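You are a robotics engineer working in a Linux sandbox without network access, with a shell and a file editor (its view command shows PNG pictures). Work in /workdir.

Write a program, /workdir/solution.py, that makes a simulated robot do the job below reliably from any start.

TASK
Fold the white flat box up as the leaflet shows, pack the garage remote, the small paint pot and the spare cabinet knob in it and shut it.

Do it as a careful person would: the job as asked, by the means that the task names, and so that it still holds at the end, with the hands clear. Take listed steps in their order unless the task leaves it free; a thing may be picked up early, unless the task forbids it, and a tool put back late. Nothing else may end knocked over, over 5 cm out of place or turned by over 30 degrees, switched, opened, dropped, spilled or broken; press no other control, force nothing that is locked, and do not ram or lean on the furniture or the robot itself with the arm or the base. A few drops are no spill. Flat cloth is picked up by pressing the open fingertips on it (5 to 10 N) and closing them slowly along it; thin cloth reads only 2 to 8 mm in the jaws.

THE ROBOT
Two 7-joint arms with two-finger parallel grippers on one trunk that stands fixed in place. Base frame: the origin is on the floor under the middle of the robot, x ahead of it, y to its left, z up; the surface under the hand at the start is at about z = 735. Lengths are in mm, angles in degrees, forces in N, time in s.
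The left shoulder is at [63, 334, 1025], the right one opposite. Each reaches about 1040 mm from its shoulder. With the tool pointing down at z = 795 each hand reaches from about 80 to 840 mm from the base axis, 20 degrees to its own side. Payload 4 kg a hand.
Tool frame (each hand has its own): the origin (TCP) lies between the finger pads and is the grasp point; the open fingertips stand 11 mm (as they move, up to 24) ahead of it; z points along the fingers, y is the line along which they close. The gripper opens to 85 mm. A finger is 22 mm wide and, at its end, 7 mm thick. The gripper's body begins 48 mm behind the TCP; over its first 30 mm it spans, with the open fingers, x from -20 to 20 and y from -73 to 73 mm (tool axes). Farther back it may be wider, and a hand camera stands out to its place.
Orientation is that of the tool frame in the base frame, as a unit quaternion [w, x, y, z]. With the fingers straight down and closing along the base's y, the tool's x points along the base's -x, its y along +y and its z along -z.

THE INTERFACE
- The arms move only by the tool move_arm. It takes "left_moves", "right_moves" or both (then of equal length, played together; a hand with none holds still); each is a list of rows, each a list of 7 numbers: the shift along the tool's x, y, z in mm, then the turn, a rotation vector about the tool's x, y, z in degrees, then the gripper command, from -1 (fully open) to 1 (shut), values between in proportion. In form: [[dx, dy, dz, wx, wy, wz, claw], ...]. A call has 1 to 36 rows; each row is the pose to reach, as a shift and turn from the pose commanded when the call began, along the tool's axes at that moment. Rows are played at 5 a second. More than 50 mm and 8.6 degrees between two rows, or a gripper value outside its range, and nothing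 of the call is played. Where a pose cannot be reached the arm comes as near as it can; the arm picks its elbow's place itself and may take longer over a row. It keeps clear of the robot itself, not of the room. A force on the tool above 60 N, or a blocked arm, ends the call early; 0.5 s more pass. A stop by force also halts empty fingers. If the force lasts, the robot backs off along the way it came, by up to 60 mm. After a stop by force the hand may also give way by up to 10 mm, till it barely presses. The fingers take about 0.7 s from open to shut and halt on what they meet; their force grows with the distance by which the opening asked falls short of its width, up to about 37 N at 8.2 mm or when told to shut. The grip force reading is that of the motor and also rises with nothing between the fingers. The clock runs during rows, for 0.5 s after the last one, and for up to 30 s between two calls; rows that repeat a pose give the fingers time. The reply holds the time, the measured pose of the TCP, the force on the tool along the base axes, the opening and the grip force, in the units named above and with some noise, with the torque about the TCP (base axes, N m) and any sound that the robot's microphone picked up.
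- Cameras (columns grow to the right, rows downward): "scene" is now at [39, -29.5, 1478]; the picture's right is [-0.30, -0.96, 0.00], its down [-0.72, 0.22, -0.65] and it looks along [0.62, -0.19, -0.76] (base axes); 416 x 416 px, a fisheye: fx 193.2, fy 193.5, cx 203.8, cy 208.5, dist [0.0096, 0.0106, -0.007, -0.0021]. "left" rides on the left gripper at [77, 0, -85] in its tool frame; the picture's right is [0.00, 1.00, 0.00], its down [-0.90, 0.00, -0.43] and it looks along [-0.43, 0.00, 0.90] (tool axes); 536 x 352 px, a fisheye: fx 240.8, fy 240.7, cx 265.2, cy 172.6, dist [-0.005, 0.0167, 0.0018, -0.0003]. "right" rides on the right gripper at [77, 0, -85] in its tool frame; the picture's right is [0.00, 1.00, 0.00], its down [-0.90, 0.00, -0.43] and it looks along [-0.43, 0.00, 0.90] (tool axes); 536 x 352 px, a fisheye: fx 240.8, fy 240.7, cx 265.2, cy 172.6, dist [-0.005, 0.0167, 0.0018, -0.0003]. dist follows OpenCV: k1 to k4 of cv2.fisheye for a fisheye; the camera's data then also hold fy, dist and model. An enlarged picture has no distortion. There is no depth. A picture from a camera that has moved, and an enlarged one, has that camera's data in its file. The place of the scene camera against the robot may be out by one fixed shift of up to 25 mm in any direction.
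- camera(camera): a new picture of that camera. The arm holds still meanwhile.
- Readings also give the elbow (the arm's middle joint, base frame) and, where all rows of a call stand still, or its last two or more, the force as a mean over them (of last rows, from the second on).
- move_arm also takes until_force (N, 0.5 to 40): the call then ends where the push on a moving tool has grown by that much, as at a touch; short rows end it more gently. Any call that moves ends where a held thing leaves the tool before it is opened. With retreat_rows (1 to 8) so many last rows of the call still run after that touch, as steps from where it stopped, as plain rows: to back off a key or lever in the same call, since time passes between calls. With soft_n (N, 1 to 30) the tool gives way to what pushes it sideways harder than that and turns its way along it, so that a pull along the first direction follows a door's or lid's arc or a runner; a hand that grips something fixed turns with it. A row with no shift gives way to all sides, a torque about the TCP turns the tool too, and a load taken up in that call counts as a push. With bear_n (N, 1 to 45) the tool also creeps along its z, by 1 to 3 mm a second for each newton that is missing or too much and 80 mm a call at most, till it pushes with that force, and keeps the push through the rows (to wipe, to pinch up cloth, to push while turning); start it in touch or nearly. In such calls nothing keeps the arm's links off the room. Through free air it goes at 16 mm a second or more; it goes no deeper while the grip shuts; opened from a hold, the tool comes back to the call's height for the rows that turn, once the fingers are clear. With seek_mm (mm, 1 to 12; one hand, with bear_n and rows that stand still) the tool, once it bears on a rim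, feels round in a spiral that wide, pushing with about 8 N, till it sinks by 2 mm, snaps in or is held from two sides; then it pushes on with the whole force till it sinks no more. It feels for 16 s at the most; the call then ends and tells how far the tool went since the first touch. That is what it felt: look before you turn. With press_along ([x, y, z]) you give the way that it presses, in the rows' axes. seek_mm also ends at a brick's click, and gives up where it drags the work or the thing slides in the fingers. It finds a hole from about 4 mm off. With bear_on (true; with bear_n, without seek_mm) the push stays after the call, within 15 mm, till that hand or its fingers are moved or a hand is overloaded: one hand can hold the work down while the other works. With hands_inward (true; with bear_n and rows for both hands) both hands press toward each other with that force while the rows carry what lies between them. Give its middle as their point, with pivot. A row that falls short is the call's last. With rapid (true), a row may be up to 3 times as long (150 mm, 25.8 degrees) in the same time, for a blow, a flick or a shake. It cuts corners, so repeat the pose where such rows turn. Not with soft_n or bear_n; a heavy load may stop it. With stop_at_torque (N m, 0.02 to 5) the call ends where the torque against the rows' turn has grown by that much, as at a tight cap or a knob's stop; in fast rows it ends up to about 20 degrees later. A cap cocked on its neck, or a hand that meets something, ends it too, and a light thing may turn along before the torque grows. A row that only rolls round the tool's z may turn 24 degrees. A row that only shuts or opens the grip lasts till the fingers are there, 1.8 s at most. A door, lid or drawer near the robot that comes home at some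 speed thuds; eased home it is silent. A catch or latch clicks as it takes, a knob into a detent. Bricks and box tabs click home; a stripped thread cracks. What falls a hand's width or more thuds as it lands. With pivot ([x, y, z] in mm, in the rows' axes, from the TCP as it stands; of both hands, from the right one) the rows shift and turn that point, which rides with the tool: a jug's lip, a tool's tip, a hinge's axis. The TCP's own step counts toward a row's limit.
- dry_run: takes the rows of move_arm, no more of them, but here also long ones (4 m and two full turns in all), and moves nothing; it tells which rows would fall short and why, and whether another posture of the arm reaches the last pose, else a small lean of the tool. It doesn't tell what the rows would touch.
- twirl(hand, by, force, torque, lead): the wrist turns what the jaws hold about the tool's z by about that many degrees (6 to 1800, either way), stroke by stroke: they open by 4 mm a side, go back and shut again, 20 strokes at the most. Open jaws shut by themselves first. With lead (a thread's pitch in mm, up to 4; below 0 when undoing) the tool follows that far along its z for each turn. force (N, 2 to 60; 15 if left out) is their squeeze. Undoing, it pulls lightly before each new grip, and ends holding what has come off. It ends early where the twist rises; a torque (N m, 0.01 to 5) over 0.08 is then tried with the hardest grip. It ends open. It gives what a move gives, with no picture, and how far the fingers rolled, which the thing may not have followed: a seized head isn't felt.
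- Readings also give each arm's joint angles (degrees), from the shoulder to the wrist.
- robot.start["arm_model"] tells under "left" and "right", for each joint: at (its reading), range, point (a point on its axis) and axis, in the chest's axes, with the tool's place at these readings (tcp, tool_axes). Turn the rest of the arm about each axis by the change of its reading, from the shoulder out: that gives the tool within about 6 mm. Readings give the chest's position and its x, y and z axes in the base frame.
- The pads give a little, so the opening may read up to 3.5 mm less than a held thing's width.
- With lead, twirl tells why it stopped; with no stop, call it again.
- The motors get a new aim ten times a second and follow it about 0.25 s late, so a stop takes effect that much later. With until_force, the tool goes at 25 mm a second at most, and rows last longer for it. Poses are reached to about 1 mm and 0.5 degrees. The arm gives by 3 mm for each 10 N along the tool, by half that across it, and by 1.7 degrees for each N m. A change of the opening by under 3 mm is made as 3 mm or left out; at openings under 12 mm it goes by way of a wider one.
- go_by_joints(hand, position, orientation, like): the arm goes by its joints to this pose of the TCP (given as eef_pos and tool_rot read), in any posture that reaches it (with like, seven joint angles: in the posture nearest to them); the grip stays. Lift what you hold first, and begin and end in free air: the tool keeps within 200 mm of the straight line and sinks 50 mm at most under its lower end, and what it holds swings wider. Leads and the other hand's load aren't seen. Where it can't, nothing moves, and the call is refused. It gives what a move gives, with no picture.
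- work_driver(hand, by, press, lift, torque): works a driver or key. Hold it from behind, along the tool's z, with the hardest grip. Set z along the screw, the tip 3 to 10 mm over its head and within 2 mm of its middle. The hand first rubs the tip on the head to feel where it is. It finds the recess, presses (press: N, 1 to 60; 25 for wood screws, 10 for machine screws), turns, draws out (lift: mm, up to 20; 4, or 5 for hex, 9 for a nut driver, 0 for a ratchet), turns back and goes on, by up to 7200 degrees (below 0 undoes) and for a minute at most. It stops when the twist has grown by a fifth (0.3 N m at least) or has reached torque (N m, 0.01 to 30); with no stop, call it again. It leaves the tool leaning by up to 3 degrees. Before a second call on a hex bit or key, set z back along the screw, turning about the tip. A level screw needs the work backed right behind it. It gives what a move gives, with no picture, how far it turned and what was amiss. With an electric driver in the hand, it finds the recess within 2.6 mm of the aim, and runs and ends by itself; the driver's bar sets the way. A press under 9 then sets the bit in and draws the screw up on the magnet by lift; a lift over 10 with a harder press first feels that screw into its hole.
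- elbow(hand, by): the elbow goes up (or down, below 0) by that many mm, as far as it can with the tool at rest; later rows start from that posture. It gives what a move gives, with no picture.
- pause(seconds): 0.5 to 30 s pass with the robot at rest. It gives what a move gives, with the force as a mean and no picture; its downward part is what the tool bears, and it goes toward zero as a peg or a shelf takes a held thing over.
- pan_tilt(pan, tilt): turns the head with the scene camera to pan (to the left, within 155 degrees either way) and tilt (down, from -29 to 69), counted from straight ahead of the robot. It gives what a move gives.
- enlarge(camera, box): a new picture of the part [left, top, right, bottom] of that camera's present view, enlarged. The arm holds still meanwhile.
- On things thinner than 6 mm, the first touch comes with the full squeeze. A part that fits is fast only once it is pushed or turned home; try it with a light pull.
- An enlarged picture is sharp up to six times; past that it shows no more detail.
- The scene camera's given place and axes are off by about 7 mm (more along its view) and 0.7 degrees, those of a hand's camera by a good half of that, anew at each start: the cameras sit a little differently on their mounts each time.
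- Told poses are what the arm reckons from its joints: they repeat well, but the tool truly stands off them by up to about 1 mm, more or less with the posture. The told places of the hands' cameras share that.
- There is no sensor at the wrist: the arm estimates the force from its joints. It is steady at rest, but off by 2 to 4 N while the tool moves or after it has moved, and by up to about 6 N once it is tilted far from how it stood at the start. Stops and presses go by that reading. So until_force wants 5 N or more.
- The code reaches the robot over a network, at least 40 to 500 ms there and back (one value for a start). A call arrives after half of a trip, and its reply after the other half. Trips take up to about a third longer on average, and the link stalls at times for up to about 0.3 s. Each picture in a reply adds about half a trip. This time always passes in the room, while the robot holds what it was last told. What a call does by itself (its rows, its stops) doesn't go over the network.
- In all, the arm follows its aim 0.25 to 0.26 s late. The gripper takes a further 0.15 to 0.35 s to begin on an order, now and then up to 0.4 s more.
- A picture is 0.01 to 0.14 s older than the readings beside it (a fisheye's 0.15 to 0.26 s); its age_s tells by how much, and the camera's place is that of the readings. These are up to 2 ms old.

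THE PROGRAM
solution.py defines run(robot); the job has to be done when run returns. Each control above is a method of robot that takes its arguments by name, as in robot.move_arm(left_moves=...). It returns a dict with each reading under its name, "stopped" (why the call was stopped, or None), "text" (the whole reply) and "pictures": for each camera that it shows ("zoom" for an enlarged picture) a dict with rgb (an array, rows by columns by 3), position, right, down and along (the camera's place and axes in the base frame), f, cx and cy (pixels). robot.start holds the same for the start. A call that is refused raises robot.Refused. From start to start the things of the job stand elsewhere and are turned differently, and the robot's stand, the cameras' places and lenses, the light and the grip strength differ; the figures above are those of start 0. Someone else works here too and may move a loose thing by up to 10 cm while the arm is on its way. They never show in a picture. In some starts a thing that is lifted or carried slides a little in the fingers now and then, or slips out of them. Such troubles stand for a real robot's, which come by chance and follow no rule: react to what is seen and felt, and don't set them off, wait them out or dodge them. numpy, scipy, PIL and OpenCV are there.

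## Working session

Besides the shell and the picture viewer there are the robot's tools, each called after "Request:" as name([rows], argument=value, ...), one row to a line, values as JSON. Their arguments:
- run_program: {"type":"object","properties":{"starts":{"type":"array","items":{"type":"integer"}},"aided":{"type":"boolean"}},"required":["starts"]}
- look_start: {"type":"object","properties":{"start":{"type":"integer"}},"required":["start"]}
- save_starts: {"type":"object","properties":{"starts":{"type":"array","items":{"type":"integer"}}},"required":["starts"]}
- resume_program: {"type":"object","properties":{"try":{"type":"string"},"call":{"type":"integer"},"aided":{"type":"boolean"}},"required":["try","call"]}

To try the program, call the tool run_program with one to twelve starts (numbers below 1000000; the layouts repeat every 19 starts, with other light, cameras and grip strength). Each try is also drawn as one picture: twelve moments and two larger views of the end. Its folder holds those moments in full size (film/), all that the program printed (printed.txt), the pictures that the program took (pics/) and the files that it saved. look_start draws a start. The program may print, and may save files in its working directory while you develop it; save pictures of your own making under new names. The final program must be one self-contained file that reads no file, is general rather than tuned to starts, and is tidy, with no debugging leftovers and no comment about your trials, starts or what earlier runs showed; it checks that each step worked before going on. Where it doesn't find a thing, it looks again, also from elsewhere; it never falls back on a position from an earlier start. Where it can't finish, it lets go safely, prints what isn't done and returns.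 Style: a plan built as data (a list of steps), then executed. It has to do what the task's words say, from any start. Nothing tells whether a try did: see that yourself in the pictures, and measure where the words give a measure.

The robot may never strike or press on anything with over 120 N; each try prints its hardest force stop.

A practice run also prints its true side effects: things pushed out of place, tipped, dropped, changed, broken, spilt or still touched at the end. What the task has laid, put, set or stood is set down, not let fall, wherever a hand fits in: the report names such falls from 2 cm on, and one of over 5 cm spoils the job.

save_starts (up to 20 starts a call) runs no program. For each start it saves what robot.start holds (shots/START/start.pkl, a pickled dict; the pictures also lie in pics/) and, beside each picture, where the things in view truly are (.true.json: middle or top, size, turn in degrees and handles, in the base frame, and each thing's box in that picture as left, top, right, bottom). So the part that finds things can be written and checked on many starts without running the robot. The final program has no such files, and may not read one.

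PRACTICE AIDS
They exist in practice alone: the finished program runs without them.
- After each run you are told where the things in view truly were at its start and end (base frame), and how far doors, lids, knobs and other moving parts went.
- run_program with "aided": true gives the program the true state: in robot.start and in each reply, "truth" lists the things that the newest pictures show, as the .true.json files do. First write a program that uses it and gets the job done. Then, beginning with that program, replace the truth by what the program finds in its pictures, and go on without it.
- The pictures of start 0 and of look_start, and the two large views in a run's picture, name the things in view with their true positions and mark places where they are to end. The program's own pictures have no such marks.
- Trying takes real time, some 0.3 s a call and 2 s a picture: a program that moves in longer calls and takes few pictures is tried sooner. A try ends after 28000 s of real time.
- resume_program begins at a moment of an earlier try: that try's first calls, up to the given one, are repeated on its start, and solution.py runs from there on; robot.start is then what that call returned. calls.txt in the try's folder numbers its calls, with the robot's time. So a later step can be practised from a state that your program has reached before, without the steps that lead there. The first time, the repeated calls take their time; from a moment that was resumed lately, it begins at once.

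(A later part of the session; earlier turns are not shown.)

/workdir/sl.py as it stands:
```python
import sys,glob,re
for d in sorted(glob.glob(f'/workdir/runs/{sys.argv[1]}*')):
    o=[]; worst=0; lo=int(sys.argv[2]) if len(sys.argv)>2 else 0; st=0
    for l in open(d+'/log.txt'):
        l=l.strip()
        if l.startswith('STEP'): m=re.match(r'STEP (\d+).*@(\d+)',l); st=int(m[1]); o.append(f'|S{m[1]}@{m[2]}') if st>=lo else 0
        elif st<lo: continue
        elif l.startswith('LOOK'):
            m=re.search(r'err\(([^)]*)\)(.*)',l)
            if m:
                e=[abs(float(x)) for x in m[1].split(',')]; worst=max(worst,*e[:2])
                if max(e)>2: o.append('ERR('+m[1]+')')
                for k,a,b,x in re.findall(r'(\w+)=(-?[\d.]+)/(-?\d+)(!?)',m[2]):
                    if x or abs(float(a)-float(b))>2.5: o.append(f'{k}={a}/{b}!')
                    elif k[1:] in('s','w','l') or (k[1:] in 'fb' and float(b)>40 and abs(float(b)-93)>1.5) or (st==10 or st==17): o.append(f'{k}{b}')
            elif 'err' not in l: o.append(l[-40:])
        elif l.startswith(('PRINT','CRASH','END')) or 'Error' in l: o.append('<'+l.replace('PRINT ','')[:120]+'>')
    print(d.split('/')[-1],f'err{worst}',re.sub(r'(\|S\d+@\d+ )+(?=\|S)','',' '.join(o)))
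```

Request:
run_program(starts=[4,12,13,14,16,18,15,0,8,2,9,7], aided=true)

```text
start 4: the program ran to its end; ended at 1484 s after 473 calls; force stops 0; side effects: none; picture: runs/043_start4/film.png
truly, at the start (base frame, mm): white flat box middle [477.0, -38.0, 736.0], turned -161.0 degrees; garage remote middle [453.0, 250.0, 743.0], turned -145.0 degrees; white flat box inside top [477.0, -39.0, 738.0], turned -161.0 degrees; small paint pot middle [641.0, -450.0, 748.0], turned -123.0 degrees; spare cabinet knob middle [583.0, 241.0, 747.0], turned -40.0 degrees; white flat box left front ear middle [545.0, 110.0, 736.0], turned to -0.0 degrees (shut 90.0, open 0.0); white flat box inner wall middle [419.0, 130.0, 736.0], turned to -0.0 degrees (shut 90.0, open 0.0); white flat box wall top middle [428.0, 102.0, 736.0], turned to -0.0 degrees (shut 90.0, open 0.0); white flat box front wall middle [438.0, 74.0, 736.0], turned to -0.0 degrees (shut 90.0, open 0.0); white flat box left side middle [584.0, -1.0, 736.0], turned to 0.0 degrees (shut 90.0, open 0.0); white flat box right back ear middle [408.0, -186.0, 736.0], turned to 0.0 degrees (shut 90.0, open 0.0); white flat box back wall middle [515.0, -149.0, 736.0], turned to -0.0 degrees (shut 90.0, open 0.0); white flat box right side middle [370.0, -74.0, 736.0], turned to 0.0 degrees (shut 90.0, open 0.0); white flat box right lid wing middle [456.0, -293.0, 736.0], turned to 0.0 degrees (shut 90.0, open 0.0); leaflet middle [790.0, 28.0, 868.0], turned -92.0 degrees; white flat box right front ear middle [332.0, 37.0, 736.0], turned to -0.0 degrees (shut 90.0, open 0.0)
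truly, at the end (base frame, mm): white flat box middle [443.0, 71.0, 736.0], turned -180.0 degrees; garage remote middle [413.0, 47.0, 746.0], turned -90.0 degrees; white flat box inside top [443.0, 69.0, 738.0], turned -180.0 degrees; small paint pot middle [489.0, 64.0, 751.0], turned -94.0 degrees; spare cabinet knob middle [417.0, 112.0, 751.0], turned 0.0 degrees; white flat box wall top middle [443.0, 160.0, 790.0], turned to 90.5 degrees (shut 90.0, open 0.0); white flat box front wall middle [443.0, 163.0, 763.0], turned to 89.5 degrees (shut 90.0, open 0.0); white flat box inner wall middle [443.0, 156.0, 763.0], turned to 88.7 degrees (shut 90.0, open 0.0); white flat box lid flap middle [443.0, 152.0, 762.0], turned to 86.1 degrees (shut 90.0, open 0.0)
truly, parts that move: white flat box left front ear turns from 90 (shut) to 0 (open) degrees: -0 at the start, -18 to 156.7 on the way, 89.6 at the end; white flat box inner wall turns from 90 (shut) to 0 (open) degrees: -0 at the start, -0 to 109 on the way, 88.7 at the end; white flat box wall top turns from 90 (shut) to 0 (open) degrees: -0 at the start, -0.2 to 98.8 on the way, 90.5 at the end; white flat box front wall turns from 90 (shut) to 0 (open) degrees: -0 at the start, -0.9 to 90.7 on the way, 89.5 at the end; white flat box left side turns from 90 (shut) to 0 (open) degrees: 0 at the start, 0 to 142.6 on the way, 89.7 at the end; white flat box right back ear turns from 90 (shut) to 0 (open) degrees: 0 at the start, -18 to 156.9 on the way, 92.3 at the end; white flat box back wall turns from 90 (shut) to 0 (open) degrees: -0 at the start, -0.9 to 90.6 on the way, 88.1 at the end; white flat box right side turns from 90 (shut) to 0 (open) degrees: 0 at the start, 0 to 142.6 on the way, 89.7 at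 the end

start 12: the program ran to its end; ended at 1382 s after 430 calls; force stops 0; side effects: none; picture: runs/043_start12/film.png
truly, at the start (base frame, mm): white flat box middle [433.0, 183.0, 736.0], turned 171.0 degrees; garage remote middle [495.0, 456.0, 743.0], turned 0.0 degrees; white flat box inside top [433.0, 182.0, 738.0], turned 171.0 degrees; small paint pot middle [520.0, -408.0, 748.0], turned 108.0 degrees; spare cabinet knob middle [584.0, 455.0, 747.0], turned -11.0 degrees; white flat box left lid wing middle [498.0, -65.0, 736.0], turned to 0.0 degrees (shut 90.0, open 0.0); white flat box lid middle [397.0, -45.0, 736.0], turned to 0.0 degrees (shut 90.0, open 0.0); white flat box inner wall middle [461.0, 359.0, 736.0], turned to -0.0 degrees (shut 90.0, open 0.0); white flat box wall top middle [457.0, 330.0, 736.0], turned to -0.0 degrees (shut 90.0, open 0.0); white flat box lid flap middle [380.0, -152.0, 736.0], turned to 0.0 degrees (shut 90.0, open 0.0); white flat box left back ear middle [526.0, 50.0, 736.0], turned to 0.0 degrees (shut 90.0, open 0.0); white flat box back wall middle [415.0, 67.0, 736.0], turned to -0.0 degrees (shut 90.0, open 0.0); white flat box front wall middle [452.0, 300.0, 736.0], turned to -0.0 degrees (shut 90.0, open 0.0); white flat box right lid wing middle [295.0, -32.0, 736.0], turned to 0.0 degrees (shut 90.0, open 0.0); white flat box left front ear middle [563.0, 282.0, 736.0], turned to -0.0 degrees (shut 90.0, open 0.0); white flat box right front ear middle [340.0, 317.0, 736.0], turned to -0.0 degrees (shut 90.0, open 0.0)
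truly, at the end (base frame, mm): white flat box middle [443.0, 82.0, 736.0], turned 179.0 degrees; garage remote middle [412.0, 58.0, 746.0], turned -91.0 degrees; white flat box inside top [443.0, 80.0, 738.0], turned 179.0 degrees; small paint pot middle [488.0, 74.0, 751.0], turned 137.0 degrees; spare cabinet knob middle [415.0, 122.0, 751.0], turned -91.0 degrees; white flat box wall top middle [444.0, 170.0, 790.0], turned to 89.3 degrees (shut 90.0, open 0.0); white flat box front wall middle [444.0, 174.0, 763.0], turned to 89.5 degrees (shut 90.0, open 0.0); white flat box inner wall middle [444.0, 167.0, 763.0], turned to 89.9 degrees (shut 90.0, open 0.0); white flat box lid flap middle [444.0, 162.0, 761.0], turned to 85.5 degrees (shut 90.0, open 0.0)
truly, parts that move: white flat box left lid wing turns from 90 (shut) to 0 (open) degrees: 0 at the start, 0 to 153.8 on the way, 92 at the end; white flat box lid turns from 90 (shut) to 0 (open) degrees: 0 at the start, 0 to 94.3 on the way, 94.3 at the end; white flat box inner wall turns from 90 (shut) to 0 (open) degrees: -0 at the start, -0 to 106.6 on the way, 89.9 at the end; white flat box wall top turns from 90 (shut) to 0 (open) degrees: -0 at the start, -0.2 to 98.3 on the way, 89.3 at the end; white flat box lid flap turns from 90 (shut) to 0 (open) degrees: 0 at the start, 0 to 137.7 on the way, 85.5 at the end; white flat box left back ear turns from 90 (shut) to 0 (open) degrees: 0 at the start, -17.3 to 156.9 on the way, 90.6 at the end; white flat box back wall turns from 90 (shut) to 0 (open) degrees: -0 at the start, -0.4 to 90.6 on the way, 87.8 at the end; white flat box front wall turns from 90 (shut) to 0 (open) degrees: -0 at the start, -0.4 to 90.7 on the way, 89.5 at the end

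start 13: the program ran to its end; ended at 1396 s after 434 calls; force stops 0; side effects: none; picture: runs/043_start13/film.png
truly, at the start (base frame, mm): white flat box middle [458.0, 96.0, 736.0], turned -160.0 degrees; garage remote middle [659.0, 288.0, 743.0], turned -144.0 degrees; white flat box inside top [458.0, 94.0, 738.0], turned -160.0 degrees; small paint pot middle [560.0, -407.0, 748.0], turned 110.0 degrees; spare cabinet knob middle [543.0, 373.0, 747.0], turned 60.0 degrees; white flat box left front ear middle [524.0, 245.0, 736.0], turned to -0.0 degrees (shut 90.0, open 0.0); white flat box inner wall middle [397.0, 263.0, 736.0], turned to -0.0 degrees (shut 90.0, open 0.0); white flat box wall top middle [407.0, 235.0, 736.0], turned to -0.0 degrees (shut 90.0, open 0.0); white flat box front wall middle [418.0, 207.0, 736.0], turned to -0.0 degrees (shut 90.0, open 0.0); white flat box left side middle [564.0, 134.0, 736.0], turned to 0.0 degrees (shut 90.0, open 0.0); white flat box right back ear middle [392.0, -53.0, 736.0], turned to 0.0 degrees (shut 90.0, open 0.0); white flat box right lid wing middle [441.0, -160.0, 736.0], turned to 0.0 degrees (shut 90.0, open 0.0); white flat box back wall middle [498.0, -15.0, 736.0], turned to -0.0 degrees (shut 90.0, open 0.0); white flat box lid middle [536.0, -122.0, 736.0], turned to 0.0 degrees (shut 90.0, open 0.0); white flat box right front ear middle [312.0, 168.0, 736.0], turned to -0.0 degrees (shut 90.0, open 0.0); white flat box right side middle [351.0, 57.0, 736.0], turned to 0.0 degrees (shut 90.0, open 0.0)
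truly, at the end (base frame, mm): white flat box middle [445.0, 69.0, 736.0], turned 180.0 degrees; garage remote middle [417.0, 47.0, 746.0], turned -91.0 degrees; white flat box inside top [445.0, 67.0, 738.0], turned 180.0 degrees; small paint pot middle [490.0, 61.0, 751.0], turned 109.0 degrees; spare cabinet knob middle [418.0, 111.0, 751.0], turned 0.0 degrees; white flat box wall top middle [446.0, 157.0, 790.0], turned to 89.7 degrees (shut 90.0, open 0.0); white flat box front wall middle [446.0, 161.0, 763.0], turned to 89.5 degrees (shut 90.0, open 0.0); white flat box inner wall middle [445.0, 154.0, 763.0], turned to 89.5 degrees (shut 90.0, open 0.0); white flat box lid flap middle [445.0, 149.0, 761.0], turned to 85.3 degrees (shut 90.0, open 0.0)
truly, parts that move: white flat box left front ear turns from 90 (shut) to 0 (open) degrees: -0 at the start, -19.6 to 157.6 on the way, 89.6 at the end; white flat box inner wall turns from 90 (shut) to 0 (open) degrees: -0 at the start, -0 to 107.9 on the way, 89.5 at the end; white flat box wall top turns from 90 (shut) to 0 (open) degrees: -0 at the start, -0.2 to 98.7 on the way, 89.7 at the end; white flat box front wall turns from 90 (shut) to 0 (open) degrees: -0 at the start, -0.4 to 90.7 on the way, 89.5 at the end; white flat box left side turns from 90 (shut) to 0 (open) degrees: 0 at the start, 0 to 143.2 on the way, 89.7 at the end; white flat box right back ear turns from 90 (shut) to 0 (open) degrees: 0 at the start, -18.6 to 156.7 on the way, 89.5 at the end; white flat box right lid wing turns from 90 (shut) to 0 (open) degrees: 0 at the start, 0 to 153.5 on the way, 91.5 at the end; white flat box back wall turns from 90 (shut) to 0 (open) degrees: -0 at the start, -0.7 to 90.6 on the way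, 87.7 at the end

start 14: the program ran to its end; ended at 1400 s after 457 calls; force stops 0; side effects: none; picture: runs/043_start14/film.png
truly, at the start (base frame, mm): white flat box middle [481.0, 73.0, 736.0], turned 159.0 degrees; garage remote middle [438.0, 339.0, 743.0], turned 28.0 degrees; white flat box inside top [481.0, 71.0, 738.0], turned 159.0 degrees; small paint pot middle [449.0, -503.0, 748.0], turned -78.0 degrees; spare cabinet knob middle [602.0, 314.0, 747.0], turned 7.0 degrees; white flat box inner wall middle [544.0, 239.0, 736.0], turned to -0.0 degrees (shut 90.0, open 0.0); white flat box wall top middle [534.0, 211.0, 736.0], turned to -0.0 degrees (shut 90.0, open 0.0); white flat box left lid wing middle [494.0, -183.0, 736.0], turned to 0.0 degrees (shut 90.0, open 0.0); white flat box right front ear middle [417.0, 223.0, 736.0], turned to -0.0 degrees (shut 90.0, open 0.0); white flat box front wall middle [523.0, 183.0, 736.0], turned to -0.0 degrees (shut 90.0, open 0.0); white flat box left back ear middle [545.0, -77.0, 736.0], turned to 0.0 degrees (shut 90.0, open 0.0); white flat box lid middle [399.0, -144.0, 736.0], turned to 0.0 degrees (shut 90.0, open 0.0); white flat box back wall middle [439.0, -38.0, 736.0], turned to -0.0 degrees (shut 90.0, open 0.0); white flat box lid flap middle [361.0, -245.0, 736.0], turned to 0.0 degrees (shut 90.0, open 0.0); white flat box left front ear middle [628.0, 143.0, 736.0], turned to -0.0 degrees (shut 90.0, open 0.0); white flat box left side middle [587.0, 33.0, 736.0], turned to 0.0 degrees (shut 90.0, open 0.0)
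truly, at the end (base frame, mm): white flat box middle [443.0, 66.0, 736.0], turned 179.0 degrees; garage remote middle [414.0, 43.0, 746.0], turned 90.0 degrees; white flat box inside top [443.0, 64.0, 738.0], turned 179.0 degrees; small paint pot middle [487.0, 58.0, 751.0], turned -49.0 degrees; spare cabinet knob middle [416.0, 107.0, 751.0], turned 90.0 degrees; white flat box wall top middle [444.0, 154.0, 790.0], turned to 89.6 degrees (shut 90.0, open 0.0); white flat box front wall middle [444.0, 158.0, 763.0], turned to 89.5 degrees (shut 90.0, open 0.0); white flat box inner wall middle [444.0, 150.0, 763.0], turned to 89.6 degrees (shut 90.0, open 0.0); white flat box lid flap middle [444.0, 146.0, 761.0], turned to 85.3 degrees (shut 90.0, open 0.0)
truly, parts that move: white flat box inner wall turns from 90 (shut) to 0 (open) degrees: -0 at the start, -0 to 109 on the way, 89.6 at the end; white flat box wall top turns from 90 (shut) to 0 (open) degrees: -0 at the start, -0.2 to 98.7 on the way, 89.6 at the end; white flat box left lid wing turns from 90 (shut) to 0 (open) degrees: 0 at the start, 0 to 154.8 on the way, 92.3 at the end; white flat box right front ear turns from 90 (shut) to 0 (open) degrees: -0 at the start, -17.7 to 156.9 on the way, 89.6 at the end; white flat box front wall turns from 90 (shut) to 0 (open) degrees: -0 at the start, -1.2 to 90.7 on the way, 89.5 at the end; white flat box left back ear turns from 90 (shut) to 0 (open) degrees: 0 at the start, -18.5 to 157 on the way, 89.6 at the end; white flat box lid turns from 90 (shut) to 0 (open) degrees: 0 at the start, -0.1 to 94.4 on the way, 94.4 at the end; white flat box back wall turns from 90 (shut) to 0 (open) degrees: -0 at the start, -1.1 to 90.6 on the way, 87.7 at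 the end

start 16: the program ran to its end; ended at 1397 s after 469 calls; force stops 0; side effects: garage remote was let fall 5 cm into its place; picture: runs/043_start16/film.png
truly, at the start (base frame, mm): white flat box middle [500.0, 71.0, 736.0], turned -157.0 degrees; garage remote middle [417.0, 379.0, 743.0], turned -51.0 degrees; white flat box inside top [500.0, 70.0, 738.0], turned -157.0 degrees; small paint pot middle [539.0, -398.0, 748.0], turned -84.0 degrees; spare cabinet knob middle [551.0, 333.0, 747.0], turned 60.0 degrees; white flat box back wall middle [546.0, -38.0, 736.0], turned to -0.0 degrees (shut 90.0, open 0.0); white flat box lid middle [590.0, -142.0, 736.0], turned to 0.0 degrees (shut 90.0, open 0.0); white flat box right back ear middle [441.0, -81.0, 736.0], turned to 0.0 degrees (shut 90.0, open 0.0); white flat box right lid wing middle [496.0, -185.0, 736.0], turned to 0.0 degrees (shut 90.0, open 0.0); white flat box left back ear middle [649.0, 7.0, 736.0], turned to 0.0 degrees (shut 90.0, open 0.0); white flat box left lid wing middle [686.0, -105.0, 736.0], turned to 0.0 degrees (shut 90.0, open 0.0); white flat box right side middle [395.0, 27.0, 736.0], turned to 0.0 degrees (shut 90.0, open 0.0); white flat box left front ear middle [558.0, 224.0, 736.0], turned to -0.0 degrees (shut 90.0, open 0.0); white flat box lid flap middle [632.0, -242.0, 736.0], turned to 0.0 degrees (shut 90.0, open 0.0); white flat box inner wall middle [430.0, 235.0, 736.0], turned to -0.0 degrees (shut 90.0, open 0.0); white flat box left side middle [604.0, 115.0, 736.0], turned to 0.0 degrees (shut 90.0, open 0.0)
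truly, at the end (base frame, mm): white flat box middle [444.0, 68.0, 736.0], turned -180.0 degrees; garage remote middle [418.0, 45.0, 746.0], turned -89.0 degrees; white flat box inside top [444.0, 66.0, 738.0], turned -180.0 degrees; small paint pot middle [489.0, 61.0, 751.0], turned -83.0 degrees; spare cabinet knob middle [416.0, 108.0, 751.0], turned 1.0 degrees; white flat box wall top middle [443.0, 156.0, 790.0], turned to 90.3 degrees (shut 90.0, open 0.0); white flat box front wall middle [443.0, 160.0, 763.0], turned to 89.5 degrees (shut 90.0, open 0.0); white flat box inner wall middle [443.0, 153.0, 763.0], turned to 89.0 degrees (shut 90.0, open 0.0); white flat box lid flap middle [443.0, 148.0, 761.0], turned to 85.3 degrees (shut 90.0, open 0.0)
truly, parts that move: white flat box back wall turns from 90 (shut) to 0 (open) degrees: -0 at the start, -0.7 to 90.6 on the way, 87.7 at the end; white flat box lid turns from 90 (shut) to 0 (open) degrees: 0 at the start, 0 to 94.4 on the way, 94.4 at the end; white flat box right back ear turns from 90 (shut) to 0 (open) degrees: 0 at the start, -17.1 to 156.9 on the way, 89.5 at the end; white flat box right lid wing turns from 90 (shut) to 0 (open) degrees: 0 at the start, 0 to 152 on the way, 90.7 at the end; white flat box left back ear turns from 90 (shut) to 0 (open) degrees: 0 at the start, -18.6 to 157.4 on the way, 89.5 at the end; white flat box left lid wing turns from 90 (shut) to 0 (open) degrees: 0 at the start, 0 to 154.7 on the way, 91.9 at the end; white flat box right side turns from 90 (shut) to 0 (open) degrees: 0 at the start, 0 to 142.3 on the way, 89.7 at the end; white flat box left front ear turns from 90 (shut) to 0 (open) degrees: -0 at the start, -18.6 to 157.2 on the way, 89.6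 at the end
make room round the blank: the spare cabinet knob is not in the fingers
pack the garage remote: the garage remote is not in the fingers

start 18: the program ran to its end; ended at 1313 s after 620 calls; force stops 0; side effects: ob paint was dropped, not set down; small paint pot was let fall 6 cm into its place; picture: runs/043_start18/film.png
truly, at the start (base frame, mm): white flat box middle [452.0, 52.0, 736.0], turned 162.0 degrees; garage remote middle [633.0, 207.0, 743.0], turned 167.0 degrees; white flat box inside top [452.0, 51.0, 738.0], turned 162.0 degrees; small paint pot middle [598.0, -380.0, 748.0], turned -122.0 degrees; spare cabinet knob middle [539.0, 378.0, 747.0], turned 25.0 degrees; white flat box left lid wing middle [476.0, -203.0, 736.0], turned to 0.0 degrees (shut 90.0, open 0.0); white flat box left back ear middle [522.0, -95.0, 736.0], turned to 0.0 degrees (shut 90.0, open 0.0); white flat box lid middle [379.0, -167.0, 736.0], turned to 0.0 degrees (shut 90.0, open 0.0); white flat box back wall middle [415.0, -60.0, 736.0], turned to -0.0 degrees (shut 90.0, open 0.0); leaflet middle [753.0, -82.0, 868.0], turned -82.0 degrees; white flat box lid flap middle [345.0, -270.0, 736.0], turned to 0.0 degrees (shut 90.0, open 0.0); white flat box left side middle [559.0, 16.0, 736.0], turned to 0.0 degrees (shut 90.0, open 0.0); white flat box inner wall middle [508.0, 221.0, 736.0], turned to -0.0 degrees (shut 90.0, open 0.0); white flat box wall top middle [499.0, 193.0, 736.0], turned to -0.0 degrees (shut 90.0, open 0.0); white flat box right front ear middle [382.0, 199.0, 736.0], turned to -0.0 degrees (shut 90.0, open 0.0); white flat box right lid wing middle [280.0, -138.0, 736.0], turned to 0.0 degrees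 (shut 90.0, open 0.0)
truly, at the end (base frame, mm): white flat box middle [414.0, 67.0, 736.0], turned -180.0 degrees; garage remote middle [384.0, 43.0, 746.0], turned 91.0 degrees; white flat box inside top [414.0, 65.0, 738.0], turned -180.0 degrees; small paint pot middle [470.0, 61.0, 751.0], turned -127.0 degrees; spare cabinet knob middle [539.0, 378.0, 747.0], turned 25.0 degrees; white flat box lid flap middle [417.0, -230.0, 845.0], turned to 74.5 degrees (shut 90.0, open 0.0); white flat box right lid wing middle [335.0, -150.0, 808.0], turned to 91.7 degrees (shut 90.0, open 0.0); white flat box wall top middle [414.0, 156.0, 790.0], turned to 89.4 degrees (shut 90.0, open 0.0); white flat box lid middle [416.0, -154.0, 788.0], turned to 5.8 degrees (shut 90.0, open 0.0); white flat box left lid wing middle [497.0, -148.0, 808.0], turned to 91.8 degrees (shut 90.0, open 0.0); white flat box front wall middle [414.0, 159.0, 763.0], turned to 89.5 degrees (shut 90.0, open 0.0); white flat box right front ear middle [356.0, 155.0, 763.0], turned to 89.6 degrees (shut 90.0, open 0.0); white flat box inner wall middle [414.0, 152.0, 763.0], turned to 89.8 degrees (shut 90.0, open 0.0); white flat box left front ear middle [471.0, 156.0, 763.0], turned to 89.6 degrees (shut 90.0, open 0.0)
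truly, parts that move: white flat box left lid wing turns from 90 (shut) to 0 (open) degrees: 0 at the start, 0 to 154.5 on the way, 91.8 at the end; white flat box left back ear turns from 90 (shut) to 0 (open) degrees: 0 at the start, -16.3 to 156.9 on the way, 93 at the end; white flat box lid turns from 90 (shut) to 0 (open) degrees: 0 at the start, 0 to 9.1 on the way, 5.8 at the end; white flat box back wall turns from 90 (shut) to 0 (open) degrees: -0 at the start, -1.3 to 73.5 on the way, 18.1 at the end; white flat box lid flap turns from 90 (shut) to 0 (open) degrees: 0 at the start, 0 to 125.6 on the way, 74.5 at the end; white flat box left side turns from 90 (shut) to 0 (open) degrees: 0 at the start, 0 to 142 on the way, 89.2 at the end; white flat box inner wall turns from 90 (shut) to 0 (open) degrees: -0 at the start, -0 to 109.1 on the way, 89.8 at the end; white flat box wall top turns from 90 (shut) to 0 (open) degrees: -0 at the start, -0.2 to 98.5 on the way, 89.4 at the end
pack the small paint pot: the small paint pot is not in the fingers
pack the small paint pot: the small paint pot is not seen
pack the small paint pot: the small paint pot is not seen
pack the small paint pot: the small paint pot is not seen
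pack the small paint pot: the small paint pot is not seen
Not done: pack the small paint pot

start 15: the program ran to its end; ended at 1518 s after 509 calls; force stops 0; side effects: ob knob was dropped, not set down; spare cabinet knob was let fall 6 cm into its place; picture: runs/043_start15/film.png
truly, at the start (base frame, mm): white flat box middle [585.0, 58.0, 736.0], turned 164.0 degrees; garage remote middle [617.0, 343.0, 743.0], turned -84.0 degrees; white flat box inside top [585.0, 57.0, 738.0], turned 164.0 degrees; small paint pot middle [762.0, -371.0, 748.0], turned -43.0 degrees; spare cabinet knob middle [479.0, 293.0, 747.0], turned -118.0 degrees; white flat box lid middle [522.0, -164.0, 736.0], turned to 0.0 degrees (shut 90.0, open 0.0); white flat box lid flap middle [492.0, -268.0, 736.0], turned to 0.0 degrees (shut 90.0, open 0.0); white flat box right lid wing middle [422.0, -139.0, 736.0], turned to 0.0 degrees (shut 90.0, open 0.0); white flat box left lid wing middle [619.0, -196.0, 736.0], turned to 0.0 degrees (shut 90.0, open 0.0); white flat box back wall middle [553.0, -55.0, 736.0], turned to -0.0 degrees (shut 90.0, open 0.0); white flat box right back ear middle [444.0, -23.0, 736.0], turned to 0.0 degrees (shut 90.0, open 0.0); white flat box left back ear middle [662.0, -86.0, 736.0], turned to 0.0 degrees (shut 90.0, open 0.0); white flat box right front ear middle [509.0, 203.0, 736.0], turned to -0.0 degrees (shut 90.0, open 0.0); white flat box inner wall middle [634.0, 229.0, 736.0], turned to -0.0 degrees (shut 90.0, open 0.0); white flat box wall top middle [626.0, 201.0, 736.0], turned to -0.0 degrees (shut 90.0, open 0.0); white flat box front wall middle [618.0, 172.0, 736.0], turned to -0.0 degrees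 (shut 90.0, open 0.0)
truly, at the end (base frame, mm): white flat box middle [474.0, 71.0, 736.0], turned -180.0 degrees; garage remote middle [444.0, 47.0, 746.0], turned -90.0 degrees; white flat box inside top [474.0, 70.0, 738.0], turned -180.0 degrees; small paint pot middle [518.0, 63.0, 751.0], turned 83.0 degrees; spare cabinet knob middle [443.0, 111.0, 751.0], turned -180.0 degrees; white flat box wall top middle [473.0, 160.0, 790.0], turned to 89.8 degrees (shut 90.0, open 0.0); white flat box front wall middle [473.0, 163.0, 763.0], turned to 89.5 degrees (shut 90.0, open 0.0); white flat box inner wall middle [473.0, 156.0, 763.0], turned to 89.4 degrees (shut 90.0, open 0.0); white flat box lid flap middle [473.0, 151.0, 761.0], turned to 85.4 degrees (shut 90.0, open 0.0)
truly, parts that move: white flat box lid turns from 90 (shut) to 0 (open) degrees: 0 at the start, -0.1 to 94.4 on the way, 94.4 at the end; white flat box lid flap turns from 90 (shut) to 0 (open) degrees: 0 at the start, 0 to 123.9 on the way, 85.4 at the end; white flat box right lid wing turns from 90 (shut) to 0 (open) degrees: 0 at the start, 0 to 154.6 on the way, 92.2 at the end; white flat box left lid wing turns from 90 (shut) to 0 (open) degrees: 0 at the start, 0 to 152.9 on the way, 91.3 at the end; white flat box back wall turns from 90 (shut) to 0 (open) degrees: -0 at the start, -0.8 to 90.6 on the way, 87.7 at the end; white flat box right back ear turns from 90 (shut) to 0 (open) degrees: 0 at the start, -14.4 to 156.6 on the way, 89.5 at the end; white flat box left back ear turns from 90 (shut) to 0 (open) degrees: 0 at the start, -17.5 to 157.4 on the way, 89.6 at the end; white flat box right front ear turns from 90 (shut) to 0 (open) degrees: -0 at the start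, -14.4 to 157.2 on the way, 89.6 at the end
pack the small paint pot: a pose is out of reach
pack the small paint pot: a pose is out of reach
pack the spare cabinet knob: the spare cabinet knob is not in the fingers

start 0: the program ran to its end; ended at 1402 s after 466 calls; force stops 0; side effects: none; picture: runs/043_start0/film.png
truly, at the start (base frame, mm): white flat box middle [483.0, 128.0, 736.0], turned -179.0 degrees; garage remote middle [586.0, 393.0, 743.0], turned -97.0 degrees; white flat box inside top [483.0, 126.0, 738.0], turned -179.0 degrees; small paint pot middle [445.0, -327.0, 748.0], turned 23.0 degrees; spare cabinet knob middle [460.0, 378.0, 747.0], turned -33.0 degrees; white flat box inner wall middle [480.0, 305.0, 736.0], turned to -0.0 degrees (shut 90.0, open 0.0); white flat box wall top middle [481.0, 276.0, 736.0], turned to -0.0 degrees (shut 90.0, open 0.0); white flat box front wall middle [481.0, 246.0, 736.0], turned to -0.0 degrees (shut 90.0, open 0.0); white flat box left front ear middle [594.0, 247.0, 736.0], turned to -0.0 degrees (shut 90.0, open 0.0); white flat box right front ear middle [368.0, 244.0, 736.0], turned to -0.0 degrees (shut 90.0, open 0.0); white flat box right back ear middle [371.0, 9.0, 736.0], turned to 0.0 degrees (shut 90.0, open 0.0); white flat box right lid wing middle [383.0, -108.0, 736.0], turned to 0.0 degrees (shut 90.0, open 0.0); white flat box back wall middle [484.0, 9.0, 736.0], turned to -0.0 degrees (shut 90.0, open 0.0); white flat box lid middle [485.0, -104.0, 736.0], turned to 0.0 degrees (shut 90.0, open 0.0); white flat box right side middle [369.0, 126.0, 736.0], turned to 0.0 degrees (shut 90.0, open 0.0); white flat box lid flap middle [487.0, -212.0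, 736.0], turned to 0.0 degrees (shut 90.0, open 0.0)
truly, at the end (base frame, mm): white flat box middle [432.0, 67.0, 736.0], turned -180.0 degrees; garage remote middle [403.0, 43.0, 746.0], turned -90.0 degrees; white flat box inside top [432.0, 65.0, 738.0], turned -180.0 degrees; small paint pot middle [476.0, 59.0, 751.0], turned 24.0 degrees; spare cabinet knob middle [404.0, 107.0, 751.0], turned -90.0 degrees; white flat box wall top middle [431.0, 155.0, 790.0], turned to 90.0 degrees (shut 90.0, open 0.0); white flat box front wall middle [431.0, 159.0, 763.0], turned to 89.5 degrees (shut 90.0, open 0.0); white flat box inner wall middle [431.0, 152.0, 763.0], turned to 89.2 degrees (shut 90.0, open 0.0); white flat box lid flap middle [431.0, 147.0, 761.0], turned to 85.5 degrees (shut 90.0, open 0.0)
truly, parts that move: white flat box inner wall turns from 90 (shut) to 0 (open) degrees: -0 at the start, -0 to 107.6 on the way, 89.2 at the end; white flat box wall top turns from 90 (shut) to 0 (open) degrees: -0 at the start, -0.1 to 98.3 on the way, 90 at the end; white flat box front wall turns from 90 (shut) to 0 (open) degrees: -0 at the start, -0.4 to 90.8 on the way, 89.5 at the end; white flat box left front ear turns from 90 (shut) to 0 (open) degrees: -0 at the start, -18 to 156.8 on the way, 89.6 at the end; white flat box right front ear turns from 90 (shut) to 0 (open) degrees: -0 at the start, -16.7 to 156.8 on the way, 89.6 at the end; white flat box right back ear turns from 90 (shut) to 0 (open) degrees: 0 at the start, -16.6 to 157.2 on the way, 89.6 at the end; white flat box right lid wing turns from 90 (shut) to 0 (open) degrees: 0 at the start, 0 to 152.6 on the way, 90.9 at the end; white flat box back wall turns from 90 (shut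) to 0 (open) degrees: -0 at the start, -0.7 to 90.6 on the way, 87.7 at the end

start 8: the program ran to its end; ended at 1310 s after 432 calls; force stops 0; side effects: none; picture: runs/043_start8/film.png
truly, at the start (base frame, mm): white flat box middle [453.0, 175.0, 736.0], turned -178.0 degrees; garage remote middle [496.0, 519.0, 743.0], turned -176.0 degrees; white flat box inside top [453.0, 173.0, 738.0], turned -178.0 degrees; small paint pot middle [572.0, -372.0, 748.0], turned 128.0 degrees; spare cabinet knob middle [592.0, 506.0, 747.0], turned -6.0 degrees; white flat box inner wall middle [447.0, 353.0, 736.0], turned to -0.0 degrees (shut 90.0, open 0.0); white flat box wall top middle [448.0, 323.0, 736.0], turned to -0.0 degrees (shut 90.0, open 0.0); white flat box right back ear middle [344.0, 54.0, 736.0], turned to 0.0 degrees (shut 90.0, open 0.0); white flat box front wall middle [449.0, 293.0, 736.0], turned to -0.0 degrees (shut 90.0, open 0.0); white flat box right lid wing middle [358.0, -63.0, 736.0], turned to 0.0 degrees (shut 90.0, open 0.0); white flat box back wall middle [457.0, 57.0, 736.0], turned to -0.0 degrees (shut 90.0, open 0.0); white flat box left front ear middle [562.0, 296.0, 736.0], turned to -0.0 degrees (shut 90.0, open 0.0); white flat box lid middle [461.0, -56.0, 736.0], turned to 0.0 degrees (shut 90.0, open 0.0); white flat box right side middle [340.0, 171.0, 736.0], turned to 0.0 degrees (shut 90.0, open 0.0); white flat box right front ear middle [336.0, 289.0, 736.0], turned to -0.0 degrees (shut 90.0, open 0.0); white flat box left back ear middle [570.0, 61.0, 736.0], turned to 0.0 degrees (shut 90.0, open 0.0)
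truly, at the end (base frame, mm): white flat box middle [444.0, 75.0, 736.0], turned -180.0 degrees; garage remote middle [415.0, 50.0, 746.0], turned 90.0 degrees; white flat box inside top [444.0, 73.0, 738.0], turned -180.0 degrees; small paint pot middle [488.0, 68.0, 751.0], turned 129.0 degrees; spare cabinet knob middle [415.0, 115.0, 751.0], turned 0.0 degrees; white flat box wall top middle [443.0, 163.0, 790.0], turned to 89.5 degrees (shut 90.0, open 0.0); white flat box front wall middle [443.0, 166.0, 763.0], turned to 89.5 degrees (shut 90.0, open 0.0); white flat box inner wall middle [443.0, 159.0, 763.0], turned to 89.8 degrees (shut 90.0, open 0.0); white flat box lid flap middle [443.0, 155.0, 761.0], turned to 85.4 degrees (shut 90.0, open 0.0)
truly, parts that move: white flat box inner wall turns from 90 (shut) to 0 (open) degrees: -0 at the start, -0 to 108.2 on the way, 89.8 at the end; white flat box wall top turns from 90 (shut) to 0 (open) degrees: -0 at the start, -0.2 to 98.4 on the way, 89.5 at the end; white flat box right back ear turns from 90 (shut) to 0 (open) degrees: 0 at the start, -19.6 to 156.5 on the way, 89.5 at the end; white flat box front wall turns from 90 (shut) to 0 (open) degrees: -0 at the start, -0.4 to 90.6 on the way, 89.5 at the end; white flat box right lid wing turns from 90 (shut) to 0 (open) degrees: 0 at the start, 0 to 154.3 on the way, 92.3 at the end; white flat box back wall turns from 90 (shut) to 0 (open) degrees: -0 at the start, -0.8 to 90.5 on the way, 87.8 at the end; white flat box left front ear turns from 90 (shut) to 0 (open) degrees: -0 at the start, -21.5 to 157.4 on the way, 89.6 at the end; white flat box lid turns from 90 (shut) to 0 (open) degrees: 0 at the start, 0 to 94.4 on the way, 94.4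 at the end

start 2: the program ran to its end; ended at 1308 s after 431 calls; force stops 0; side effects: none; picture: runs/043_start2/film.png
truly, at the start (base frame, mm): white flat box middle [501.0, 171.0, 736.0], turned -179.0 degrees; garage remote middle [578.0, 465.0, 743.0], turned -71.0 degrees; white flat box inside top [501.0, 170.0, 738.0], turned -179.0 degrees; small paint pot middle [629.0, -362.0, 748.0], turned -104.0 degrees; spare cabinet knob middle [403.0, 423.0, 747.0], turned -55.0 degrees; white flat box inner wall middle [499.0, 349.0, 736.0], turned to -0.0 degrees (shut 90.0, open 0.0); white flat box right back ear middle [390.0, 52.0, 736.0], turned to 0.0 degrees (shut 90.0, open 0.0); white flat box right lid wing middle [401.0, -65.0, 736.0], turned to 0.0 degrees (shut 90.0, open 0.0); white flat box wall top middle [499.0, 320.0, 736.0], turned to -0.0 degrees (shut 90.0, open 0.0); white flat box back wall middle [503.0, 53.0, 736.0], turned to -0.0 degrees (shut 90.0, open 0.0); white flat box lid middle [504.0, -60.0, 736.0], turned to 0.0 degrees (shut 90.0, open 0.0); white flat box front wall middle [500.0, 290.0, 736.0], turned to -0.0 degrees (shut 90.0, open 0.0); white flat box right front ear middle [387.0, 287.0, 736.0], turned to -0.0 degrees (shut 90.0, open 0.0); white flat box right side middle [388.0, 170.0, 736.0], turned to 0.0 degrees (shut 90.0, open 0.0); white flat box left front ear middle [613.0, 290.0, 736.0], turned to -0.0 degrees (shut 90.0, open 0.0); white flat box lid flap middle [506.0, -168.0, 736.0], turned to 0.0 degrees (shut 90.0, open 0.0)
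truly, at the end (base frame, mm): white flat box middle [444.0, 64.0, 736.0], turned 179.0 degrees; garage remote middle [414.0, 41.0, 746.0], turned -92.0 degrees; white flat box inside top [444.0, 62.0, 738.0], turned 179.0 degrees; small paint pot middle [489.0, 55.0, 751.0], turned -120.0 degrees; spare cabinet knob middle [417.0, 105.0, 751.0], turned -1.0 degrees; white flat box wall top middle [446.0, 152.0, 790.0], turned to 89.7 degrees (shut 90.0, open 0.0); white flat box front wall middle [446.0, 156.0, 763.0], turned to 89.5 degrees (shut 90.0, open 0.0); white flat box inner wall middle [446.0, 149.0, 763.0], turned to 89.5 degrees (shut 90.0, open 0.0); white flat box lid flap middle [446.0, 144.0, 761.0], turned to 85.5 degrees (shut 90.0, open 0.0)
truly, parts that move: white flat box inner wall turns from 90 (shut) to 0 (open) degrees: -0 at the start, -0 to 108.8 on the way, 89.5 at the end; white flat box right back ear turns from 90 (shut) to 0 (open) degrees: 0 at the start, -17.5 to 156.8 on the way, 89.5 at the end; white flat box right lid wing turns from 90 (shut) to 0 (open) degrees: 0 at the start, 0 to 153.2 on the way, 91.2 at the end; white flat box wall top turns from 90 (shut) to 0 (open) degrees: -0 at the start, -0.1 to 89.7 on the way, 89.7 at the end; white flat box back wall turns from 90 (shut) to 0 (open) degrees: -0 at the start, -0.3 to 90.6 on the way, 87.7 at the end; white flat box lid turns from 90 (shut) to 0 (open) degrees: 0 at the start, -0.1 to 94.3 on the way, 94.3 at the end; white flat box front wall turns from 90 (shut) to 0 (open) degrees: -0 at the start, -0.8 to 90.6 on the way, 89.5 at the end; white flat box right front ear turns from 90 (shut) to 0 (open) degrees: -0 at the start, -17.5 to 156.9 on the way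, 89.6 at the end

start 9: the program ran to its end; ended at 1368 s after 467 calls; force stops 0; side effects: none; picture: runs/043_start9/film.png
truly, at the start (base frame, mm): white flat box middle [468.0, 171.0, 736.0], turned 179.0 degrees; garage remote middle [356.0, 446.0, 743.0], turned -102.0 degrees; white flat box inside top [468.0, 169.0, 738.0], turned 179.0 degrees; small paint pot middle [720.0, -228.0, 748.0], turned -48.0 degrees; spare cabinet knob middle [533.0, 563.0, 747.0], turned 33.0 degrees; white flat box right lid wing middle [360.0, -62.0, 736.0], turned to 0.0 degrees (shut 90.0, open 0.0); white flat box right back ear middle [353.0, 56.0, 736.0], turned to 0.0 degrees (shut 90.0, open 0.0); white flat box lid middle [463.0, -60.0, 736.0], turned to 0.0 degrees (shut 90.0, open 0.0); white flat box inner wall middle [472.0, 348.0, 736.0], turned to -0.0 degrees (shut 90.0, open 0.0); white flat box back wall middle [466.0, 53.0, 736.0], turned to -0.0 degrees (shut 90.0, open 0.0); white flat box wall top middle [471.0, 319.0, 736.0], turned to -0.0 degrees (shut 90.0, open 0.0); white flat box left front ear middle [584.0, 286.0, 736.0], turned to -0.0 degrees (shut 90.0, open 0.0); white flat box lid flap middle [461.0, -169.0, 736.0], turned to 0.0 degrees (shut 90.0, open 0.0); white flat box front wall middle [471.0, 289.0, 736.0], turned to -0.0 degrees (shut 90.0, open 0.0); white flat box right side middle [355.0, 173.0, 736.0], turned to 0.0 degrees (shut 90.0, open 0.0); white flat box left lid wing middle [566.0, -66.0, 736.0], turned to 0.0 degrees (shut 90.0, open 0.0)
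truly, at the end (base frame, mm): white flat box middle [431.0, 67.0, 736.0], turned 180.0 degrees; garage remote middle [401.0, 43.0, 746.0], turned 89.0 degrees; white flat box inside top [431.0, 65.0, 738.0], turned 180.0 degrees; small paint pot middle [475.0, 57.0, 751.0], turned -63.0 degrees; spare cabinet knob middle [403.0, 107.0, 751.0], turned 90.0 degrees; white flat box wall top middle [431.0, 155.0, 790.0], turned to 90.1 degrees (shut 90.0, open 0.0); white flat box front wall middle [431.0, 159.0, 763.0], turned to 89.5 degrees (shut 90.0, open 0.0); white flat box inner wall middle [431.0, 151.0, 763.0], turned to 89.2 degrees (shut 90.0, open 0.0); white flat box lid flap middle [431.0, 147.0, 761.0], turned to 85.4 degrees (shut 90.0, open 0.0)
truly, parts that move: white flat box right lid wing turns from 90 (shut) to 0 (open) degrees: 0 at the start, 0 to 152.8 on the way, 91.1 at the end; white flat box right back ear turns from 90 (shut) to 0 (open) degrees: 0 at the start, -16.6 to 157.5 on the way, 89.6 at the end; white flat box lid turns from 90 (shut) to 0 (open) degrees: 0 at the start, 0 to 94.4 on the way, 94.4 at the end; white flat box inner wall turns from 90 (shut) to 0 (open) degrees: -0 at the start, -0 to 108 on the way, 89.2 at the end; white flat box back wall turns from 90 (shut) to 0 (open) degrees: -0 at the start, -0.9 to 90.6 on the way, 87.8 at the end; white flat box wall top turns from 90 (shut) to 0 (open) degrees: -0 at the start, -0 to 90.1 on the way, 90.1 at the end; white flat box left front ear turns from 90 (shut) to 0 (open) degrees: -0 at the start, -19.1 to 157.2 on the way, 89.6 at the end; white flat box lid flap turns from 90 (shut) to 0 (open) degrees: 0 at the start, 0 to 122.2 on the way, 85.4 at the end
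pack the garage remote: the garage remote is not in the fingers

start 7: the program ran to its end; ended at 1257 s after 560 calls; force stops 0; side effects: ob knob was dropped, not set down; spare cabinet knob was let fall 7 cm into its place; picture: runs/043_start7/film.png
truly, at the start (base frame, mm): white flat box middle [441.0, 190.0, 736.0], turned -148.0 degrees; garage remote middle [533.0, 434.0, 743.0], turned -67.0 degrees; white flat box inside top [442.0, 189.0, 738.0], turned -148.0 degrees; small paint pot middle [634.0, -267.0, 748.0], turned 169.0 degrees; spare cabinet knob middle [621.0, 348.0, 747.0], turned -132.0 degrees; white flat box right lid wing middle [477.0, -63.0, 736.0], turned to 0.0 degrees (shut 90.0, open 0.0); white flat box left front ear middle [475.0, 350.0, 736.0], turned to -0.0 degrees (shut 90.0, open 0.0); white flat box right back ear middle [407.0, 31.0, 736.0], turned to 0.0 degrees (shut 90.0, open 0.0); white flat box lid middle [563.0, -6.0, 736.0], turned to 0.0 degrees (shut 90.0, open 0.0); white flat box lid flap middle [620.0, -98.0, 736.0], turned to 0.0 degrees (shut 90.0, open 0.0); white flat box back wall middle [503.0, 90.0, 736.0], turned to -0.0 degrees (shut 90.0, open 0.0); white flat box inner wall middle [347.0, 341.0, 736.0], turned to -0.0 degrees (shut 90.0, open 0.0); white flat box wall top middle [363.0, 316.0, 736.0], turned to -0.0 degrees (shut 90.0, open 0.0); white flat box left side middle [537.0, 250.0, 736.0], turned to 0.0 degrees (shut 90.0, open 0.0); white flat box front wall middle [378.0, 291.0, 736.0], turned to -0.0 degrees (shut 90.0, open 0.0); white flat box left lid wing middle [652.0, 45.0, 736.0], turned to 0.0 degrees (shut 90.0, open 0.0)
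truly, at the end (base frame, mm): white flat box middle [444.0, 74.0, 736.0], turned 180.0 degrees; garage remote middle [415.0, 36.0, 746.0], turned -82.0 degrees; white flat box inside top [444.0, 72.0, 738.0], turned 180.0 degrees; small paint pot middle [490.0, 65.0, 751.0], turned 169.0 degrees; spare cabinet knob middle [410.0, 141.0, 750.0], turned 180.0 degrees; white flat box lid flap middle [442.0, -223.0, 845.0], turned to 73.5 degrees (shut 90.0, open 0.0); white flat box right lid wing middle [361.0, -142.0, 808.0], turned to 91.9 degrees (shut 90.0, open 0.0); white flat box wall top middle [444.0, 162.0, 790.0], turned to 89.5 degrees (shut 90.0, open 0.0); white flat box lid middle [443.0, -147.0, 788.0], turned to 6.5 degrees (shut 90.0, open 0.0); white flat box right front ear middle [387.0, 162.0, 763.0], turned to 89.6 degrees (shut 90.0, open 0.0); white flat box front wall middle [444.0, 166.0, 763.0], turned to 89.5 degrees (shut 90.0, open 0.0); white flat box inner wall middle [444.0, 158.0, 763.0], turned to 89.7 degrees (shut 90.0, open 0.0); white flat box left lid wing middle [524.0, -143.0, 808.0], turned to 91.7 degrees (shut 90.0, open 0.0); white flat box left front ear middle [502.0, 162.0, 763.0], turned to 89.6 degrees (shut 90.0, open 0.0)
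truly, parts that move: white flat box right lid wing turns from 90 (shut) to 0 (open) degrees: 0 at the start, 0 to 153.5 on the way, 91.9 at the end; white flat box left front ear turns from 90 (shut) to 0 (open) degrees: -0 at the start, -19.7 to 157.4 on the way, 89.6 at the end; white flat box right back ear turns from 90 (shut) to 0 (open) degrees: 0 at the start, -16.8 to 157.3 on the way, 93 at the end; white flat box lid turns from 90 (shut) to 0 (open) degrees: 0 at the start, 0 to 10 on the way, 6.5 at the end; white flat box lid flap turns from 90 (shut) to 0 (open) degrees: 0 at the start, 0 to 124.1 on the way, 73.5 at the end; white flat box back wall turns from 90 (shut) to 0 (open) degrees: -0 at the start, -1.3 to 71.7 on the way, 17.6 at the end; white flat box inner wall turns from 90 (shut) to 0 (open) degrees: -0 at the start, -0 to 109.5 on the way, 89.7 at the end; white flat box wall top turns from 90 (shut) to 0 (open) degrees: -0 at the start, -0.2 to 98.1 on the way, 89.5 at the end
pack the spare cabinet knob: the spare cabinet knob is not in the fingers
pack the spare cabinet knob: the spare cabinet knob is not seen
pack the spare cabinet knob: the spare cabinet knob is not in the fingers
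pack the spare cabinet knob: the spare cabinet knob is not in the fingers
pack the spare cabinet knob: the spare cabinet knob is not in the fingers
Not done: pack the spare cabinet knob
```

```bash
cd /workdir && python3 sl.py 043
```

```text
043_start0 err0.9 |S3@60 Ns85 |S4@103 Fs85 |S10@247 BW22 Lid12 |S11@267 Nw91 |S12@305 Fw92 |S13@346 Fl73 |S17@431 BW88 Lid94 BW88 Lid94 <END 466 1401.7 Ns=90 Fs=90 Nf=90 Ff=90 Nb=90 Fb=90 FW=90 WT=90 IW=89 BW=88 Lid=94 Fl=86 Fw=92 Nw=91>
043_start12 err0.9 |S3@38 Ns85 |S4@81 Fs85 |S10@221 BW24 Lid10 |S11@242 Nw92 |S12@272 Fw92 |S13@304 Fl82 |S17@394 BW88 Lid94 BW88 Lid94 <END 430 1380.9 Ns=90 Fs=90 Nf=90 Ff=90 Nb=91 Fb=91 FW=90 WT=89 IW=90 BW=88 Lid=94 Fl=86 Fw=92 Nw=92>
043_start13 err1.1 |S3@38 Ns85 |S4@88 Fs85 |S10@234 BW22 Lid14 |S11@254 Nw92 |S12@282 Fw92 |S13@315 Fl58 |S17@399 BW88 Lid94 BW88 Lid94 <END 434 1394.3 Ns=90 Fs=90 Nf=90 Ff=90 Nb=90 Fb=90 FW=90 WT=90 IW=90 BW=88 Lid=94 Fl=85 Fw=92 Nw=92>
043_start14 err1.0 |S3@60 Ns85 |S4@111 Fs85 |S10@255 BW24 Lid12 |S11@275 Nw92 |S12@304 Fw93 |S13@337 Fl58 |S17@422 BW88 Lid94 BW88 Lid94 <END 457 1398.8 Ns=90 Fs=90 Nf=90 Ff=90 Nb=90 Fb=90 FW=90 WT=90 IW=90 BW=88 Lid=94 Fl=85 Fw=92 Nw=91>
043_start15 err1.3 |S3@60 Ns84 |S4@119 Fs85 |S10@267 BW24 Lid10 |S11@287 Nw93 |S12@319 Fw92 |S13@351 Fl73 |S15@396 <pack the small paint pot: a pose is out of reach> <pack the small paint pot: a pose is out of reach> |S16@434 <pack the spare cabinet knob: the spare cabinet knob is not in the fingers> |S17@474 BW88 Lid94 BW88 Lid94 <END 509 1517.2 Ns=90 Fs=90 Nf=90 Ff=90 Nb=90 Fb=90 FW=90 WT=90 IW=89 BW=88 Lid=94 Fl=85 Fw=91 Nw=92>
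043_start16 err0.8 |S2@38 <make room round the blank: the spare cabinet knob is not in the fingers> |S3@53 Ns85 |S4@104 Fs85 |S10@249 BW19 Lid16 |S11@270 Nw91 |S12@300 Fw92 |S13@332 Fl73 |S14@357 <pack the garage remote: the garage remote is not in the fingers> |S17@434 BW88 Lid94 BW88 Lid94 <END 469 1396.0 Ns=90 Fs=90 Nf=90 Ff=90 Nb=90 Fb=90 FW=90 WT=90 IW=89 BW=88 Lid=94 Fl=85 Fw=92 Nw=91>
043_start18 err0.9 |S3@60 Ns85 |S4@103 Fs85 |S10@269 BW24 Lid9 |S11@290 Nw92 |S12@328 Fw92 |S13@368 Fl74 |S15@413 <pack the small paint pot: the small paint pot is not in the fingers> <pack the small paint pot: the small paint pot is not seen> <pack the small paint pot: the small paint pot is not seen> <pack the small paint pot: the small paint pot is not seen> <pack the small paint pot: the small paint pot is not seen> <Not done: pack the small paint pot>
043_start2 err1.2 |S3@38 Ns85 |S4@89 Fs86 |S10@229 BW22 Lid12 |S11@249 Nw92 |S12@280 Fw92 |S13@312 Fl57 |S17@396 BW88 Lid94 BW88 Lid94 <END 431 1307.0 Ns=90 Fs=90 Nf=90 Ff=90 Nb=90 Fb=90 FW=90 WT=90 IW=90 BW=88 Lid=94 Fl=86 Fw=91 Nw=91>
043_start4 err1.0 |S3@77 Ns85 |S4@120 Fs85 |S10@267 BW=20.3/23! Lid=14.8/12! |S11@287 Nw92 |S12@317 Fw92 |S13@348 Fl81 BW=14.0/17! Lid=12.6/8! |S14@378 BW=14.3/17! Lid=12.0/8! |S15@398 Lid=11.4/8! |S16@418 Lid=11.7/8! |S17@438 BW88 Lid94 BW88 Lid94 <END 473 1483.1 Ns=90 Fs=90 Nf=90 Ff=90 Nb=92 Fb=93 FW=90 WT=90 IW=89 BW=88 Lid=94 Fl=86 Fw=92 Nw=92>
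043_start7 err0.7 |S3@60 Ns85 |S4@111 Fs85 |S10@257 BW23 Lid10 |S11@277 Nw92 |S12@308 Fw92 |S13@340 Fl74 |S16@404 <pack the spare cabinet knob: the spare cabinet knob is not in the fingers> <pack the spare cabinet knob: the spare cabinet knob is not seen> <pack the spare cabinet knob: the spare cabinet knob is not in the fingers> <pack the spare cabinet knob: the spare cabinet knob is not in the fingers> <pack the spare cabinet knob: the spare cabinet knob is not in the fingers> <Not done: pack the spare cabinet knob>
043_start8 err1.0 |S3@38 Ns85 |S4@81 Fs86 |S10@230 BW25 Lid8 |S11@250 Nw92 |S12@280 Fw92 |S13@312 Fl74 |S17@397 BW88 Lid94 BW88 Lid94 <END 432 1309.8 Ns=90 Fs=90 Nf=90 Ff=90 Nb=90 Fb=90 FW=90 WT=90 IW=90 BW=88 Lid=94 Fl=85 Fw=92 Nw=92>
043_start9 err1.4 |S3@38 Ns85 |S4@81 Fs85 |S10@235 BW22 Lid12 |S11@257 Nw92 |S12@287 Fw92 |S13@327 Fl72 |S14@352 <pack the garage remote: the garage remote is not in the fingers> |S17@432 BW88 Lid94 BW88 Lid94 <END 467 1367.5 Ns=90 Fs=90 Nf=90 Ff=90 Nb=90 Fb=90 FW=90 WT=90 IW=89 BW=88 Lid=94 Fl=85 Fw=92 Nw=91>
```

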